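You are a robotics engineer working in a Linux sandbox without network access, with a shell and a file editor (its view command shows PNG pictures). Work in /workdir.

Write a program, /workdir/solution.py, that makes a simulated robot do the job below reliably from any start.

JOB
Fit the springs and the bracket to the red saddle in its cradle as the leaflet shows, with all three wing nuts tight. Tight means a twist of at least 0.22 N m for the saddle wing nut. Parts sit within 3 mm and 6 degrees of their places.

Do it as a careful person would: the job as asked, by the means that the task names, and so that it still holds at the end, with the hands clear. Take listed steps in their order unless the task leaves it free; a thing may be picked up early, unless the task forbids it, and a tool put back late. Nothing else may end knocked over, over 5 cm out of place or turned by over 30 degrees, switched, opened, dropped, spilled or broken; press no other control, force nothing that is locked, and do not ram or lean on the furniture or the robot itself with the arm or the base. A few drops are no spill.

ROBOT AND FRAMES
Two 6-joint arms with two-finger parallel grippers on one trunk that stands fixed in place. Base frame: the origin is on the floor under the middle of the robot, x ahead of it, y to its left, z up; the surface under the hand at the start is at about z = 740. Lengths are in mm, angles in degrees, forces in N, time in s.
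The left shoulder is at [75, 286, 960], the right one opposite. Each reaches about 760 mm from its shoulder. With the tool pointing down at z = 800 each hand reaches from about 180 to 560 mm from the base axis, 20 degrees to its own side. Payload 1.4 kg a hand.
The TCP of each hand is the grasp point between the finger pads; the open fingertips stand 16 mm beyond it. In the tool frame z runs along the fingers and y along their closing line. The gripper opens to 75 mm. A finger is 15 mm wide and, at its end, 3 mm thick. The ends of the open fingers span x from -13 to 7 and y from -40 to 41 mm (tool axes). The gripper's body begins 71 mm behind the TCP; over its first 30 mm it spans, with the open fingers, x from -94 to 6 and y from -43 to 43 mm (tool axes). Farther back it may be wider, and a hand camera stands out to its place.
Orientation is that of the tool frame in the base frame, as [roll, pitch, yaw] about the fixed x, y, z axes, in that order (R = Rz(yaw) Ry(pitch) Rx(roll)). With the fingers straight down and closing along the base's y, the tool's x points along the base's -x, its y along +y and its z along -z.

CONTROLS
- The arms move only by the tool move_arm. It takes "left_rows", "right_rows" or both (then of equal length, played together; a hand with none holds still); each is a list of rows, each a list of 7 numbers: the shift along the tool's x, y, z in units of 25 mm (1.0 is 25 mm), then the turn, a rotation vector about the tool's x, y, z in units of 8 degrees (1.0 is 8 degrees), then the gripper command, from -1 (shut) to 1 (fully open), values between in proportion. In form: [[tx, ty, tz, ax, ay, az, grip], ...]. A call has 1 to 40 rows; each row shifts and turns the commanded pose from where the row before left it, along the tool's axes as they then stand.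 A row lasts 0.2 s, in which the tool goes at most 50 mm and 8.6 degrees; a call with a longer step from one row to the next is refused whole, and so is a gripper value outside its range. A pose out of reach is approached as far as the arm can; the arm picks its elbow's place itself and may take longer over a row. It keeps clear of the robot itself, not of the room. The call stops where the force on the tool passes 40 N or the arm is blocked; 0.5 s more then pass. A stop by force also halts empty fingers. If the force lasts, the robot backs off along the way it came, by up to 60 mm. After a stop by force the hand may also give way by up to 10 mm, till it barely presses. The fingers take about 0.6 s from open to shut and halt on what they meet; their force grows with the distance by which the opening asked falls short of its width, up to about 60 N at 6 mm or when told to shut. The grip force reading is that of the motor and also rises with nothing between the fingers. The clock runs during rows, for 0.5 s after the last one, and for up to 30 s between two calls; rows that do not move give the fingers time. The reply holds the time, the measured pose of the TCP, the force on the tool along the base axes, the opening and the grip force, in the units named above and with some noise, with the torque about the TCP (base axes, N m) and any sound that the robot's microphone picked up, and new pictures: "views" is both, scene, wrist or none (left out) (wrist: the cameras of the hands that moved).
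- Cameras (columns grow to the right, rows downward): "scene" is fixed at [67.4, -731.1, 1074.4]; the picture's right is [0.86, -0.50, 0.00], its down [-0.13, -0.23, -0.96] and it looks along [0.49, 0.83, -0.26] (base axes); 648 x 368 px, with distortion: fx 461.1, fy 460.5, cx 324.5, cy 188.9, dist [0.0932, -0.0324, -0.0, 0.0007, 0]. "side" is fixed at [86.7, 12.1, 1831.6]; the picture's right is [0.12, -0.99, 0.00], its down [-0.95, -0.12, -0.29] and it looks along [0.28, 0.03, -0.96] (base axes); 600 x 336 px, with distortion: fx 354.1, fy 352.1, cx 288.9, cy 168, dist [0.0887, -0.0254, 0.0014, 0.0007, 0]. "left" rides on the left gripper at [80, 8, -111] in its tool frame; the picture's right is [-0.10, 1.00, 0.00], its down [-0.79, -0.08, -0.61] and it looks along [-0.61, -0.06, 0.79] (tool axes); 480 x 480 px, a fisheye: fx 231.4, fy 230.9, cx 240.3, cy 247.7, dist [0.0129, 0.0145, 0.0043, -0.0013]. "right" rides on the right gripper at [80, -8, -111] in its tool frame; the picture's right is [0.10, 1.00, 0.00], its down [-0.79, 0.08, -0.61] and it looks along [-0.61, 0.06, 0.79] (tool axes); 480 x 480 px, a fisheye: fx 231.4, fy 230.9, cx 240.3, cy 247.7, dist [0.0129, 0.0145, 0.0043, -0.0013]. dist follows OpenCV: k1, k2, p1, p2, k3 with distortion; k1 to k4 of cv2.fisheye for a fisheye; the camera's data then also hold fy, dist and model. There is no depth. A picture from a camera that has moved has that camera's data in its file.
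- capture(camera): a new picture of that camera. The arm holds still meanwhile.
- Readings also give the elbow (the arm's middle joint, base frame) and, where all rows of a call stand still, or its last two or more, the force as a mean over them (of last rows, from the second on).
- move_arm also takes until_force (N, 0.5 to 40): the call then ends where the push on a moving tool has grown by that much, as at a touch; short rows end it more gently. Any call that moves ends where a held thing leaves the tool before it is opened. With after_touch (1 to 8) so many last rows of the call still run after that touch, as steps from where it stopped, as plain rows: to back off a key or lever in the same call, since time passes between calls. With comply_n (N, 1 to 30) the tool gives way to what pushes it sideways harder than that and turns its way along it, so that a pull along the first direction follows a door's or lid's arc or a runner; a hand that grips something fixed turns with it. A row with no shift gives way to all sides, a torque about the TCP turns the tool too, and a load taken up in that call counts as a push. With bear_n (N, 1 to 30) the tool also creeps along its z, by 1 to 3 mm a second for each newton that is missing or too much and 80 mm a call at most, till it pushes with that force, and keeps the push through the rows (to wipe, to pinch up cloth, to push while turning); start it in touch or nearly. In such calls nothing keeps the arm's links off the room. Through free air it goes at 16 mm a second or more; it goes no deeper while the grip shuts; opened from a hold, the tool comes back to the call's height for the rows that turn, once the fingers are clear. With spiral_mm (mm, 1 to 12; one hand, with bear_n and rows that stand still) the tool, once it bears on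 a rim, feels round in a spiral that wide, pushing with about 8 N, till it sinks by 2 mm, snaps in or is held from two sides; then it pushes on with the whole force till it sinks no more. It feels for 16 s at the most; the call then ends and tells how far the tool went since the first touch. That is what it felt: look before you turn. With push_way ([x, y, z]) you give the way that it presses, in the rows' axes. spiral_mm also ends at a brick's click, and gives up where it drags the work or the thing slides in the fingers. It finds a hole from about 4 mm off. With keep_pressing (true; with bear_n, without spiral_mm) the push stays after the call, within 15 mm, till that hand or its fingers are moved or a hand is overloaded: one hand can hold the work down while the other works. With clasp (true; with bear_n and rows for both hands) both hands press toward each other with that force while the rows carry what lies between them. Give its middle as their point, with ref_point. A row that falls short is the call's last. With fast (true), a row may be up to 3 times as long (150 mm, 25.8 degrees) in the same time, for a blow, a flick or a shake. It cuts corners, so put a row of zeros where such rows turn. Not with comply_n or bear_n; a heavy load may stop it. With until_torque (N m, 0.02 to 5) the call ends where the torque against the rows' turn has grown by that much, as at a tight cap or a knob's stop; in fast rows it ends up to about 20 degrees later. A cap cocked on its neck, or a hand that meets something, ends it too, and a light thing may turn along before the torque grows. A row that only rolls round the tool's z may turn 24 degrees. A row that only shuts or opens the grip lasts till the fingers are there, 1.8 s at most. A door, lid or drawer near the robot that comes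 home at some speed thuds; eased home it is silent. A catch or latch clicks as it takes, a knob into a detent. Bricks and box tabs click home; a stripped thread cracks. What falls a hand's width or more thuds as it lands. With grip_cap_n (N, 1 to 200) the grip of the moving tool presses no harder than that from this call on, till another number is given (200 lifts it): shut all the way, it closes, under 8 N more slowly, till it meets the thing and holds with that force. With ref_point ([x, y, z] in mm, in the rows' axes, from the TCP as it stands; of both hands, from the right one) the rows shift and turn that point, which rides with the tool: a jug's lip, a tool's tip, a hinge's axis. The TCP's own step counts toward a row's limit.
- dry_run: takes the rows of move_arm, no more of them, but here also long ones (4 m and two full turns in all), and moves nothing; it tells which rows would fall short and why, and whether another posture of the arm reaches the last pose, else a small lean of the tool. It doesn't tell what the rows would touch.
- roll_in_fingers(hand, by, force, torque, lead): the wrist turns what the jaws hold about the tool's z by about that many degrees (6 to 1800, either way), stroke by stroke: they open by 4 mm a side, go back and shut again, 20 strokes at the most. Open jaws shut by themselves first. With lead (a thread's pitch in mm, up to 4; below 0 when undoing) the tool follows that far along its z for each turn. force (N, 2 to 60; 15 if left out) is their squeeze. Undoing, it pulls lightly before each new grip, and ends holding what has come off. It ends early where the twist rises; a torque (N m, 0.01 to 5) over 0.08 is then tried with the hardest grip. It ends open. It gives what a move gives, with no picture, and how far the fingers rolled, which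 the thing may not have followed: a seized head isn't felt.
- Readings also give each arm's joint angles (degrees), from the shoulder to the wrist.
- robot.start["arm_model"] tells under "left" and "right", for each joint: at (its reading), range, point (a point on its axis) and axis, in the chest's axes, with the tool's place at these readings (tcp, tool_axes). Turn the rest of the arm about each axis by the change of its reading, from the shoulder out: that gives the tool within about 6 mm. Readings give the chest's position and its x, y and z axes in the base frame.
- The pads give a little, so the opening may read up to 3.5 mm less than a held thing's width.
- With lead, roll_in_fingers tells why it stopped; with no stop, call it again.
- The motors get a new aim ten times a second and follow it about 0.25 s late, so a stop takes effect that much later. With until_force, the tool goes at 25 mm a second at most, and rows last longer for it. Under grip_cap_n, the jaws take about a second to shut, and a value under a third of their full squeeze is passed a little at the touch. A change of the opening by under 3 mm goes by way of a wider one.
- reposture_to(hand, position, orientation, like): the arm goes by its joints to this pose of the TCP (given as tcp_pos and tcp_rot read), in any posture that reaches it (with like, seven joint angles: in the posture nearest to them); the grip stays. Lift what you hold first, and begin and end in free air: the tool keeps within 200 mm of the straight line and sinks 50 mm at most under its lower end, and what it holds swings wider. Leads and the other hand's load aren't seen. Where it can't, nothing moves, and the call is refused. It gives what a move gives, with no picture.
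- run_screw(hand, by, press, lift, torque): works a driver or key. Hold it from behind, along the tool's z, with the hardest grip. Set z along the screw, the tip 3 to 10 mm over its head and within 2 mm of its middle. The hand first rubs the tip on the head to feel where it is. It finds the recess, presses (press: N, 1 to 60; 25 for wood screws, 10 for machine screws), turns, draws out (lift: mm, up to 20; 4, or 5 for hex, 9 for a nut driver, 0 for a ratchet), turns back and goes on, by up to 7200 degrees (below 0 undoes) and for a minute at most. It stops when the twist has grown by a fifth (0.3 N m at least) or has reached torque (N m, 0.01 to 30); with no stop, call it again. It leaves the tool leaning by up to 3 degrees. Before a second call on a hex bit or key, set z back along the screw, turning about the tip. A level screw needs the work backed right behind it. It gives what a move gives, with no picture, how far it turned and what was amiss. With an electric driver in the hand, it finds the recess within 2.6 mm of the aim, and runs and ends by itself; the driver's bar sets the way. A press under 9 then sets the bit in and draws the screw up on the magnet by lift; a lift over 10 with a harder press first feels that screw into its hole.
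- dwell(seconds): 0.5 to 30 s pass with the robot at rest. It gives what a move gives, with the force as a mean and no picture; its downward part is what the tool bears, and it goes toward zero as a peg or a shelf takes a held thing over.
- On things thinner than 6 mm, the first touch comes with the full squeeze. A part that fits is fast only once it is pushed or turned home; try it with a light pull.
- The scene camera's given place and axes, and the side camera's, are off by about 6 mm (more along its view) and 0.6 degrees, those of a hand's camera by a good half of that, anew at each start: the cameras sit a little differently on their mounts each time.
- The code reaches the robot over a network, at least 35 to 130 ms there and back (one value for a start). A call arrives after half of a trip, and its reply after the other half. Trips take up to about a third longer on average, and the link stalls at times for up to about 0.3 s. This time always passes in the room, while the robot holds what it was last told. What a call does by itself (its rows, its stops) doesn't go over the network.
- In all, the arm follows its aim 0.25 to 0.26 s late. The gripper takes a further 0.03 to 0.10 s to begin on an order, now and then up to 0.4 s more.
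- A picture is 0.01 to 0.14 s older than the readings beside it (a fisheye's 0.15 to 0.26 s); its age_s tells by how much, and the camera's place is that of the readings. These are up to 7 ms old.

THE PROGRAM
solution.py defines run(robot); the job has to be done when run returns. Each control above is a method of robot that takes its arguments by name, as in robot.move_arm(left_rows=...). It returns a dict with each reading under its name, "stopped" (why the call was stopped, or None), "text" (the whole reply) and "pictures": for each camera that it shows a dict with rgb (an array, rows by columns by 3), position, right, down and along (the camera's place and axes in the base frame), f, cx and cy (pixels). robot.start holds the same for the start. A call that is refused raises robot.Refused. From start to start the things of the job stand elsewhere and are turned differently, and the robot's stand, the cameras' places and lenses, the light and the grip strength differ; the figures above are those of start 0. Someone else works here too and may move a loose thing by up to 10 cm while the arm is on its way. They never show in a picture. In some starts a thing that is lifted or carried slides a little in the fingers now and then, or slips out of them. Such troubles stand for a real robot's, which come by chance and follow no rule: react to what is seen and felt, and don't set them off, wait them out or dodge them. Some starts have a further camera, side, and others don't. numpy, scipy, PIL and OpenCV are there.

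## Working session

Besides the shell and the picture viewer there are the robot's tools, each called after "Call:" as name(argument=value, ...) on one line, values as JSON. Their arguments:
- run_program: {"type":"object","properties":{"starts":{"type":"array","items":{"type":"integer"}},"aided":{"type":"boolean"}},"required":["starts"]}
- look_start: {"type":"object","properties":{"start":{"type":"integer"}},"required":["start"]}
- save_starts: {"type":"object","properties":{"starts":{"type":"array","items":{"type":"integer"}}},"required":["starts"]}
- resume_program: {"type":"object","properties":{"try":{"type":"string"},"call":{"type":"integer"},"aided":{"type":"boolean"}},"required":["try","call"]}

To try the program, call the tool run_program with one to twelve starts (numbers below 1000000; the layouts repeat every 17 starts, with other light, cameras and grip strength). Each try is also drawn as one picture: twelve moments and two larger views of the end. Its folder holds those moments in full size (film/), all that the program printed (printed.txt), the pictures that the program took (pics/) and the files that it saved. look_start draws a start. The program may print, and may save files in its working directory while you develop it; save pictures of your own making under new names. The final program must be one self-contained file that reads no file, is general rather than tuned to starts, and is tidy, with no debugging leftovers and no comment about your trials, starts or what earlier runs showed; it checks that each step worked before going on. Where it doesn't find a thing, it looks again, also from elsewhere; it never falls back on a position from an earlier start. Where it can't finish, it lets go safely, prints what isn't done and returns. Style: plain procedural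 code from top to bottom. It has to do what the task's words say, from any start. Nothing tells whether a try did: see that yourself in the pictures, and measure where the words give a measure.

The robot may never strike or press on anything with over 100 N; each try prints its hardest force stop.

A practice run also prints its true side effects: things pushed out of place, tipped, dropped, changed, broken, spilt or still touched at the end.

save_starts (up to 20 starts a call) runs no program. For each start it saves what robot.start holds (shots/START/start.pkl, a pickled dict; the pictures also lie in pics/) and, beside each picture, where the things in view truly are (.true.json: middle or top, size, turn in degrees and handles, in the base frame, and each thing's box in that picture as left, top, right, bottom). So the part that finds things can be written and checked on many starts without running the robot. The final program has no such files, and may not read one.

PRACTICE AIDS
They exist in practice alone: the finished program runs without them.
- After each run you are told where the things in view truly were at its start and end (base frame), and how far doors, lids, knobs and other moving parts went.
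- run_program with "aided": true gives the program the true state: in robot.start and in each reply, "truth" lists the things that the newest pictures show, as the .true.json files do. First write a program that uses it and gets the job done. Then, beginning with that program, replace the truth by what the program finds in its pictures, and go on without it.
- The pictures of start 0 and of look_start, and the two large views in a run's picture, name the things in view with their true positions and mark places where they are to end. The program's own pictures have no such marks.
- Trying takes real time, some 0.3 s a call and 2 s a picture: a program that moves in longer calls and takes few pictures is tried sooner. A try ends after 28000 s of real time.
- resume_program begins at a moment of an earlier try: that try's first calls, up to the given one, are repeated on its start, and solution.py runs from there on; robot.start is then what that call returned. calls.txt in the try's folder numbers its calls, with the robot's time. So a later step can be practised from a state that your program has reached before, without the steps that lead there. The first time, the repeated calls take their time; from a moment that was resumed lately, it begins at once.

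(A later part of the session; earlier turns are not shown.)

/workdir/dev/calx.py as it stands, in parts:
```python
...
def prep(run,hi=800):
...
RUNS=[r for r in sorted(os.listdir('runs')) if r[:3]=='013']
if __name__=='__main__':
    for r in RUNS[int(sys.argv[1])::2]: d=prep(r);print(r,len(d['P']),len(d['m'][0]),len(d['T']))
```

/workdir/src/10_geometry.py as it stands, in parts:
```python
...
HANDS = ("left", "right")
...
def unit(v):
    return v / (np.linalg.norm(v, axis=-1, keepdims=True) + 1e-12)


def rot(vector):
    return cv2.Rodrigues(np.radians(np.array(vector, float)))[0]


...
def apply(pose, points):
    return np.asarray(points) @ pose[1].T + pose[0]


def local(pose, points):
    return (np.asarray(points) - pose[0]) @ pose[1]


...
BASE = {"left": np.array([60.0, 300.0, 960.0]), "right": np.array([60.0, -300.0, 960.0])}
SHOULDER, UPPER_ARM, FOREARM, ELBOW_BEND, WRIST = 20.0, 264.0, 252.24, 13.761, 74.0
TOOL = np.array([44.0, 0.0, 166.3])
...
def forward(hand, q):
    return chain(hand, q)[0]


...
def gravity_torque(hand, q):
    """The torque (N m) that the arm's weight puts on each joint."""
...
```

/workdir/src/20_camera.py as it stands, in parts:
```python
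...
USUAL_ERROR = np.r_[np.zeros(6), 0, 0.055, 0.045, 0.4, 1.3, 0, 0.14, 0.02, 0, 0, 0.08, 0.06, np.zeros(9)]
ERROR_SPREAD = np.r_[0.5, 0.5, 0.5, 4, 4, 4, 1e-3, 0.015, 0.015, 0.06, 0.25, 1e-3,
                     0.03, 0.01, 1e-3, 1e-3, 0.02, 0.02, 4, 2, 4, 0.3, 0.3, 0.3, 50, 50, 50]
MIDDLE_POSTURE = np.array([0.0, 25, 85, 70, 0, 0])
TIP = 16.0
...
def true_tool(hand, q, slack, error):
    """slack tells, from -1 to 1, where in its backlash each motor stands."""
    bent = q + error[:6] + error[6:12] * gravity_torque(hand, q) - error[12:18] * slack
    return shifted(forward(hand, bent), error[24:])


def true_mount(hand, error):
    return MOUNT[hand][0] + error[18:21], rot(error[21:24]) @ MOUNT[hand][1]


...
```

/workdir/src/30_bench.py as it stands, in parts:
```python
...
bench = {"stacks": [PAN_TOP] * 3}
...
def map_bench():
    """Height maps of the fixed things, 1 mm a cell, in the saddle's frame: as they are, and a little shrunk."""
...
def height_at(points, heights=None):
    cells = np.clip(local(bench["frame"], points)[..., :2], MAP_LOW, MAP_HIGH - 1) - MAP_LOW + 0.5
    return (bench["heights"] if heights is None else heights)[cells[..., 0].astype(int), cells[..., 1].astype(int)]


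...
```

```bash
cd /workdir; cat > tmp/c5.py <<'EOF'
import sys;sys.path.insert(0,'dev')
from calx import *
def feats(h,q,s):
    g=gravity_torque(h,q);return g
NX=6+4+2+12+3
def cams(h,Q,G,S,x):
    e,y=x[:27],x[27:];q=Q+e[:6]+e[6:12]*G-e[12:18]*S+y[:6]*(Q-MIDDLE_POSTURE)/100
    pit=np.radians(Q[:,1]+Q[:,2]+Q[:,3]);q[:,1:4]+=np.sin(pit)[:,None]*y[24:27]
    R=lambda ax,a:Rotation.from_rotvec(np.outer(a,np.eye(3)[ax]),degrees=True).as_matrix()
    t=lambda k,ax:rot(np.insert(y[12+2*k:14+2*k],ax,0))
    A=rot([y[10],y[11],0])@R(2,q[:,0]);p=BASE[h]+e[24:]+A[:,:,0]*(20+y[6])
    A=A@t(1,1)@R(1,q[:,1]);p=p+A[:,:,2]*(264+y[7]);A=A@t(2,1)@R(1,q[:,2]-ELBOW_BEND);p=p+A[:,:,2]*(FOREARM+y[8])
    A=A@t(3,1)@R(1,q[:,3]+ELBOW_BEND);p=p+A[:,:,2]*(74+y[9]);A=A@t(4,0)@R(0,q[:,4])@t(5,2)@R(2,q[:,5]);p=p+A@TOOL
    m=true_mount(h,e);return p+A@m[0],A@m[1],p,A
def fit(d,extra,survey=False,touch=False,flat_on=True,mean=USUAL_ERROR,spread=ERROR_SPREAD):
    bench['frame']=d['cal']['frame'];map_bench();P=d['P'];pairs,rays=d['m']
    keep=np.random.default_rng(0).random(len(pairs))<7000/len(pairs)
    if survey: keep=(pairs<d['ns']).all(1)
    pairs,rays=pairs[keep],rays[keep];I={h:[i for i,p in enumerate(P) if p['hand']==h] for h in HANDS}
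    D={h:(np.array([P[i]['q'] for i in I[h]]),np.array([gravity_torque(h,P[i]['q']) for i in I[h]]),np.array([P[i]['slack']+np.zeros(6) for i in I[h]])) for h in HANDS}
    TG=[gravity_torque(t[0],t[1]) for t in d['T']]
    def lines(x):
        E=np.zeros((len(P),3));A=np.zeros((len(P),3,3))
        for h,v in zip(HANDS,x.reshape(2,-1)): E[I[h]],A[I[h]]=cams(h,*D[h],v)[:2]
        return E[pairs],(A[pairs]@rays[...,None])[...,0]
    land=lambda e,s,z:e+s*(z-e[...,2:])/s[...,2:]
    def touches(x):
        o=[]
        for (h,q,z,f),g in zip(d['T'],TG):
            _,_,p,A=cams(h,q[None],g[None],np.zeros((1,6)),x.reshape(2,-1)[HANDS.index(h)]);o.append(apply((p[0],A[0]),[[5.6,0,16],[-6.5,0,16]])[:,2].min()-z)
        return np.array(o)
    sp=np.r_[spread,np.maximum(extra,1e-3)];mu=np.r_[mean,np.zeros(NX)]
    def mis(x):
        e,s=lines(x);b=unit(e[:,:1]-e[:,1:]);n=np.cross(b,s);gaps=(n[:,0]*s[:,1]).sum(1)/np.sqrt((n**2).sum((1,2)))*231
        par=(np.diff(land(e,s,lev),axis=1)*b).sum((1,2))*s[:,:,2].prod(1);X=x.reshape(2,-1)
        f=[local(true_mount(h,v),[0,0,TIP])-d['tips'][h] for h,v in zip(HANDS,X)];dr=[true_tool(h,MIDDLE_POSTURE,0,v[:27])[0]-forward(h,MIDDLE_POSTURE)[0] for h,v in zip(HANDS,X)]
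        return np.r_[gaps,par[flat],np.ravel(f)/.1,np.ravel(dr)/5,((X-mu)/sp).ravel(),touches(x)*10 if touch else []]
    x=np.concatenate([np.r_[d['cal']['error'][h],np.zeros(NX)] for h in HANDS]);e,s=lines(x);lev=height_at(land(e,s,749).mean(1))[:,None,None]
    ap=np.linalg.norm(np.diff(land(e,s,lev),axis=1),axis=(1,2));flat=(lev.ravel()<756)&(ap<1+.05*np.linalg.norm(e[:,0]-e[:,1],axis=1))&flat_on
    cnt=len(pairs)+flat.sum();free=np.flatnonzero(np.tile(sp,2)>2e-3)
    for sc in (1.5,.7,.4,.4):
        now=mis(x);J=np.array([(mis(x+.01*np.eye(len(x))[k])-now)/.01 for k in free]).T;w=np.ones(len(now));st=np.zeros(len(free))
        for _ in range(5):
            g=(now+J@st)[:cnt];w[:cnt]=1/(1+(g/sc)**2)/(1+sc)**2;st=np.linalg.solve((J.T*w)@J,-J.T@(now*w))
        x[free]+=st
    return x.reshape(2,-1),np.median(np.abs(g[:len(pairs)])),np.median(np.abs(g[len(pairs):])),touches(x)
def ex(**k):
    v=np.zeros(NX)
    for n,s in dict(gain=slice(0,6),link=slice(6,10),base=slice(10,12),axes=slice(14,24),pitch=slice(24,27)).items(): v[s]=k.get(n,0)
    return v
if __name__=='__main__':
  for run in sys.argv[1:]:
    d=prep(run);print(run,''.join(t[0][0] for t in d['T']))
    for name,a in (('survey',(ex(),True)),('all',(ex(),)),('touch',(ex(),False,True)),('gain',(ex(gain=2),)),('link',(ex(link=5),)),('base',(ex(base=1),)),('axes',(ex(axes=1),)),('pitch',(ex(pitch=1),))):
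        x,a,b,t=fit(d,*a);y=x[:,27:];print('%7s %.3f %.3f'%(name,a,b),t.round(1),y[:,np.abs(y).max(0)>0].ravel().round(1),flush=True)
EOF
export OMP_NUM_THREADS=1 OPENBLAS_NUM_THREADS=1; python tmp/c5.py 013_start210 013_start206 > tmp/o1.txt & python tmp/c5.py 013_start217 013_start218 > tmp/o2.txt; wait; cat tmp/o1.txt tmp/o2.txt | tr -s ' '
```

```text
013_start210 rlrllrlllr
 survey 0.318 0.445 [-1.1 3.3 -0.3 3.1 2.5 -2.3 2.7 1.8 2.9 0.8] []
 all 0.414 0.427 [-0.9 3.1 0.1 2.9 2.5 -2.4 2.5 1.6 2.7 1. ] []
 touch 0.580 0.504 [-0.3 0.6 -0.3 0.4 -0.1 -0.4 -0. -0.8 0.2 0.9] []
 gain 0.414 0.410 [-1.1 2.7 -0.2 2.6 2. -2.3 2.1 1.2 2.3 0.8] [-0.1 -0. -0.3 -0.2 0.3 -0.1 -0.2 -0.5 -0.4 -0.3 0.2 0.1]
 link 0.405 0.399 [-1.1 2.5 0.2 2.3 2. -2.4 1.8 0.9 2. 0.9] [-0.6 -0.3 -1.6 -1.2 1. -0.7 -2.1 -1.4]
 base 0.398 0.321 [-0.8 -0.2 -0.6 -0.4 -0.8 -0.5 -0.7 -0.7 -0.6 0.4] [-0. -1.1 -0.1 -0.8]
 axes 0.406 0.395 [-1. 3.2 0.1 3. 2.4 -2.5 2.5 1.7 2.8 0.7] [ 0.2 0.2 0. -0.1 0.1 -0. -0.6 -0. 0.1 -0.2 -0. -0.3 0.1 -0. 0.2 -0.1 -0.7 0. -0.2 -0.1]
 pitch 0.407 0.417 [-0.9 3. 0.2 2.9 2.4 -2.3 2.4 1.6 2.6 1. ] [-0.3 0.5 -0.3 -0.1 0.3 -0.1]
013_start206 lrrrr
 survey 0.432 0.642 [3.4 2.3 5.2 4.7 4.3] []
 all 0.501 0.567 [3.7 1.9 4.7 4.2 3.8] []
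 touch 0.557 0.610 [ 0.1 -0.2 0.6 0.1 -0.4] []
 gain 0.516 0.472 [ 2.1 -0.5 2.3 1.8 1.5] [-0.6 -0.5 -0.5 -0.4 0.6 0.2 -0.7 0.7 -0.3 -0.2 1. 0.2]
 link 0.489 0.482 [ 1.8 -0.4 2.7 2.2 1.9] [-0.7 -2.3 -2.7 -2.2 -3.9 -2.5 -4.2 -1.7]
 base 0.462 0.385 [-0.3 -0.6 -0. -0.5 -0.9] [-0.2 -1.6 0.5 -1.8]
 axes 0.470 0.466 [2.9 1.5 3.7 3.1 2. ] [ 0. -0.3 0. -0.1 -0.1 -0.1 -1.7 0.1 -0.3 -0.3 0.1 0.4 -0. -0.7 0.1 0.1 -2.3 0.1 -0. -0.5]
 pitch 0.496 0.568 [3.9 2.1 4.8 4.3 3.7] [-0.4 1. -0.7 0.1 0.3 -0.5]
013_start217 llllllllllrr
 survey 0.318 0.512 [3.3 2.2 1.6 3.9 3.4 3.3 3. 3.3 1.7 2.4 1. 3.1] []
 all 0.405 0.410 [4. 2.8 2.4 4.5 4.2 3.9 3.6 3.9 2.5 3.1 1.4 3.8] []
 touch 0.482 0.588 [ 0.7 -0.5 -0.8 1.1 0.7 0.1 -0.1 0.1 -0.6 -0.5 -0.3 0.3] []
 gain 0.404 0.395 [3.5 2.1 1.7 3.8 3.7 3.5 3.2 3.6 1.9 2.5 1. 3.2] [-0.1 0.1 -0.3 -0.1 0.3 -0. -0.2 0.1 0. -0.1 -0.1 0.1]
 link 0.404 0.389 [3.7 2.6 2.1 4.2 3.8 3.6 3.2 3.6 2.3 2.6 0.8 3. ] [-0. -0.6 -1.5 0. -2.2 0. -0.1 -0.7]
 base 0.382 0.293 [-0.1 0.2 -0.2 0.4 -0.2 -0.1 -0.2 -0.1 -0.1 -1.1 -0. 0.3] [ 0.2 -0.9 -0. -1.3]
 axes 0.394 0.392 [3.8 2.5 2.1 4.2 3.9 3.7 3.4 3.7 2.3 3. 1.4 3.8] [ 0. -0.1 -0.1 -0.1 -0.1 0.1 -0.2 0.1 -0.1 0.1 0.1 -0. 0.1 -0. 0.1 -0.1 -0.9 -0. 0. -0.1]
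 pitch 0.399 0.402 [3.9 2.7 2.2 4.4 3.9 4. 3.4 3.9 2.4 2.5 1.6 3.9] [-0.3 0.3 0. 0. 0.1 -0.1]
013_start218 lrlllrlllll
 survey 0.407 0.588 [ 5.6 -1.6 3.7 2.5 3.4 0. 1.8 3.4 3.3 2.2 1.4] []
 all 0.493 0.532 [ 5.5 -1.9 3.9 3.3 3.2 0.2 1.8 3.5 3.7 2.7 2.1] []
 touch 0.614 0.600 [ 1.8 -0.1 0.4 0.4 -0.2 0.1 -1.8 -0.2 0.4 -0.1 -0.6] []
 gain 0.488 0.529 [ 5.6 -1. 4. 3.3 3.3 0.8 1.9 3.6 3.8 2.7 2.1] [ 0. -0. -0.1 -0.2 0.1 0. -0.1 -0.4 -0.4 -0.6 -0.2 0.1]
 link 0.484 0.524 [ 5.5 -1.6 3.9 3.1 3.2 0.7 1.8 3.5 3.6 2.6 1.9] [-0.9 0.3 0.2 -1.3 0.8 -0.1 -0.3 -2.5]
 base 0.477 0.419 [ 0.4 0.7 -0.3 -0.3 0.4 1.2 -0.1 -0.2 -0.1 -0.3 -0.5] [ 0.1 -1.4 -0.1 -0.7]
 axes 0.480 0.514 [ 5.6 -2. 4. 3.1 3.3 0.1 1.9 3.6 3.7 2.6 2. ] [ 0.1 0.2 -0. -0.2 -0.1 0. -0.4 0.1 -0.1 -0.1 -0.2 0.1 -0. 0.1 0. -0. 0. 0.1 0.1 -0. ]
 pitch 0.480 0.530 [ 5.6 -1.4 4. 3.4 3.4 0.4 1.9 3.6 3.8 2.8 2.2] [-0.2 0.4 -0.2 -0.1 0.1 0.4]
```

```bash
cd /workdir && ls && wc -l src/* dev/*
```

```text
__pycache__
dev
pics
runs
shots
solution.py
src
start0
tmp
   128 src/10_geometry.py
   289 src/20_camera.py
    92 src/30_bench.py
   148 src/40_parts.py
   251 src/45_finding.py
   248 src/50_motion.py
   272 src/60_plan.py
   173 src/70_survey.py
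   159 src/80_handle.py
   298 src/85_fit.py
    70 src/90_job.py
    14 dev/aid.py
    11 dev/aims.py
    63 dev/base0.py
    12 dev/brief.py
    21 dev/calx.py
    10 dev/cam.py
    56 dev/e1.py
    89 dev/e2.py
    27 dev/e3.py
    13 dev/e4.py
    76 dev/e5.py
    22 dev/fake.py
    34 dev/fing.py
    46 dev/fitm.py
    39 dev/kin.py
    84 dev/lib.py
     2 dev/mk.sh
    16 dev/mont.py
     9 dev/moved.py
    30 dev/mv.py
    12 dev/over.py
    13 dev/patches.py
    19 dev/pecks.py
     9 dev/pics.py
    61 dev/rec.py
     7 dev/seg.py
    74 dev/sfm.py
     5 dev/show.py
    11 dev/stored.py
     1 dev/stored_data.py
    23 dev/studset.py
     5 dev/sub.py
    27 dev/t_cal.py
    27 dev/t_fake.py
    25 dev/t_find.py
    17 dev/t_ortho.py
    25 dev/t_plan.py
    91 dev/toy.py
     9 dev/trials.py
    28 dev/truths.py
  3291 total
```

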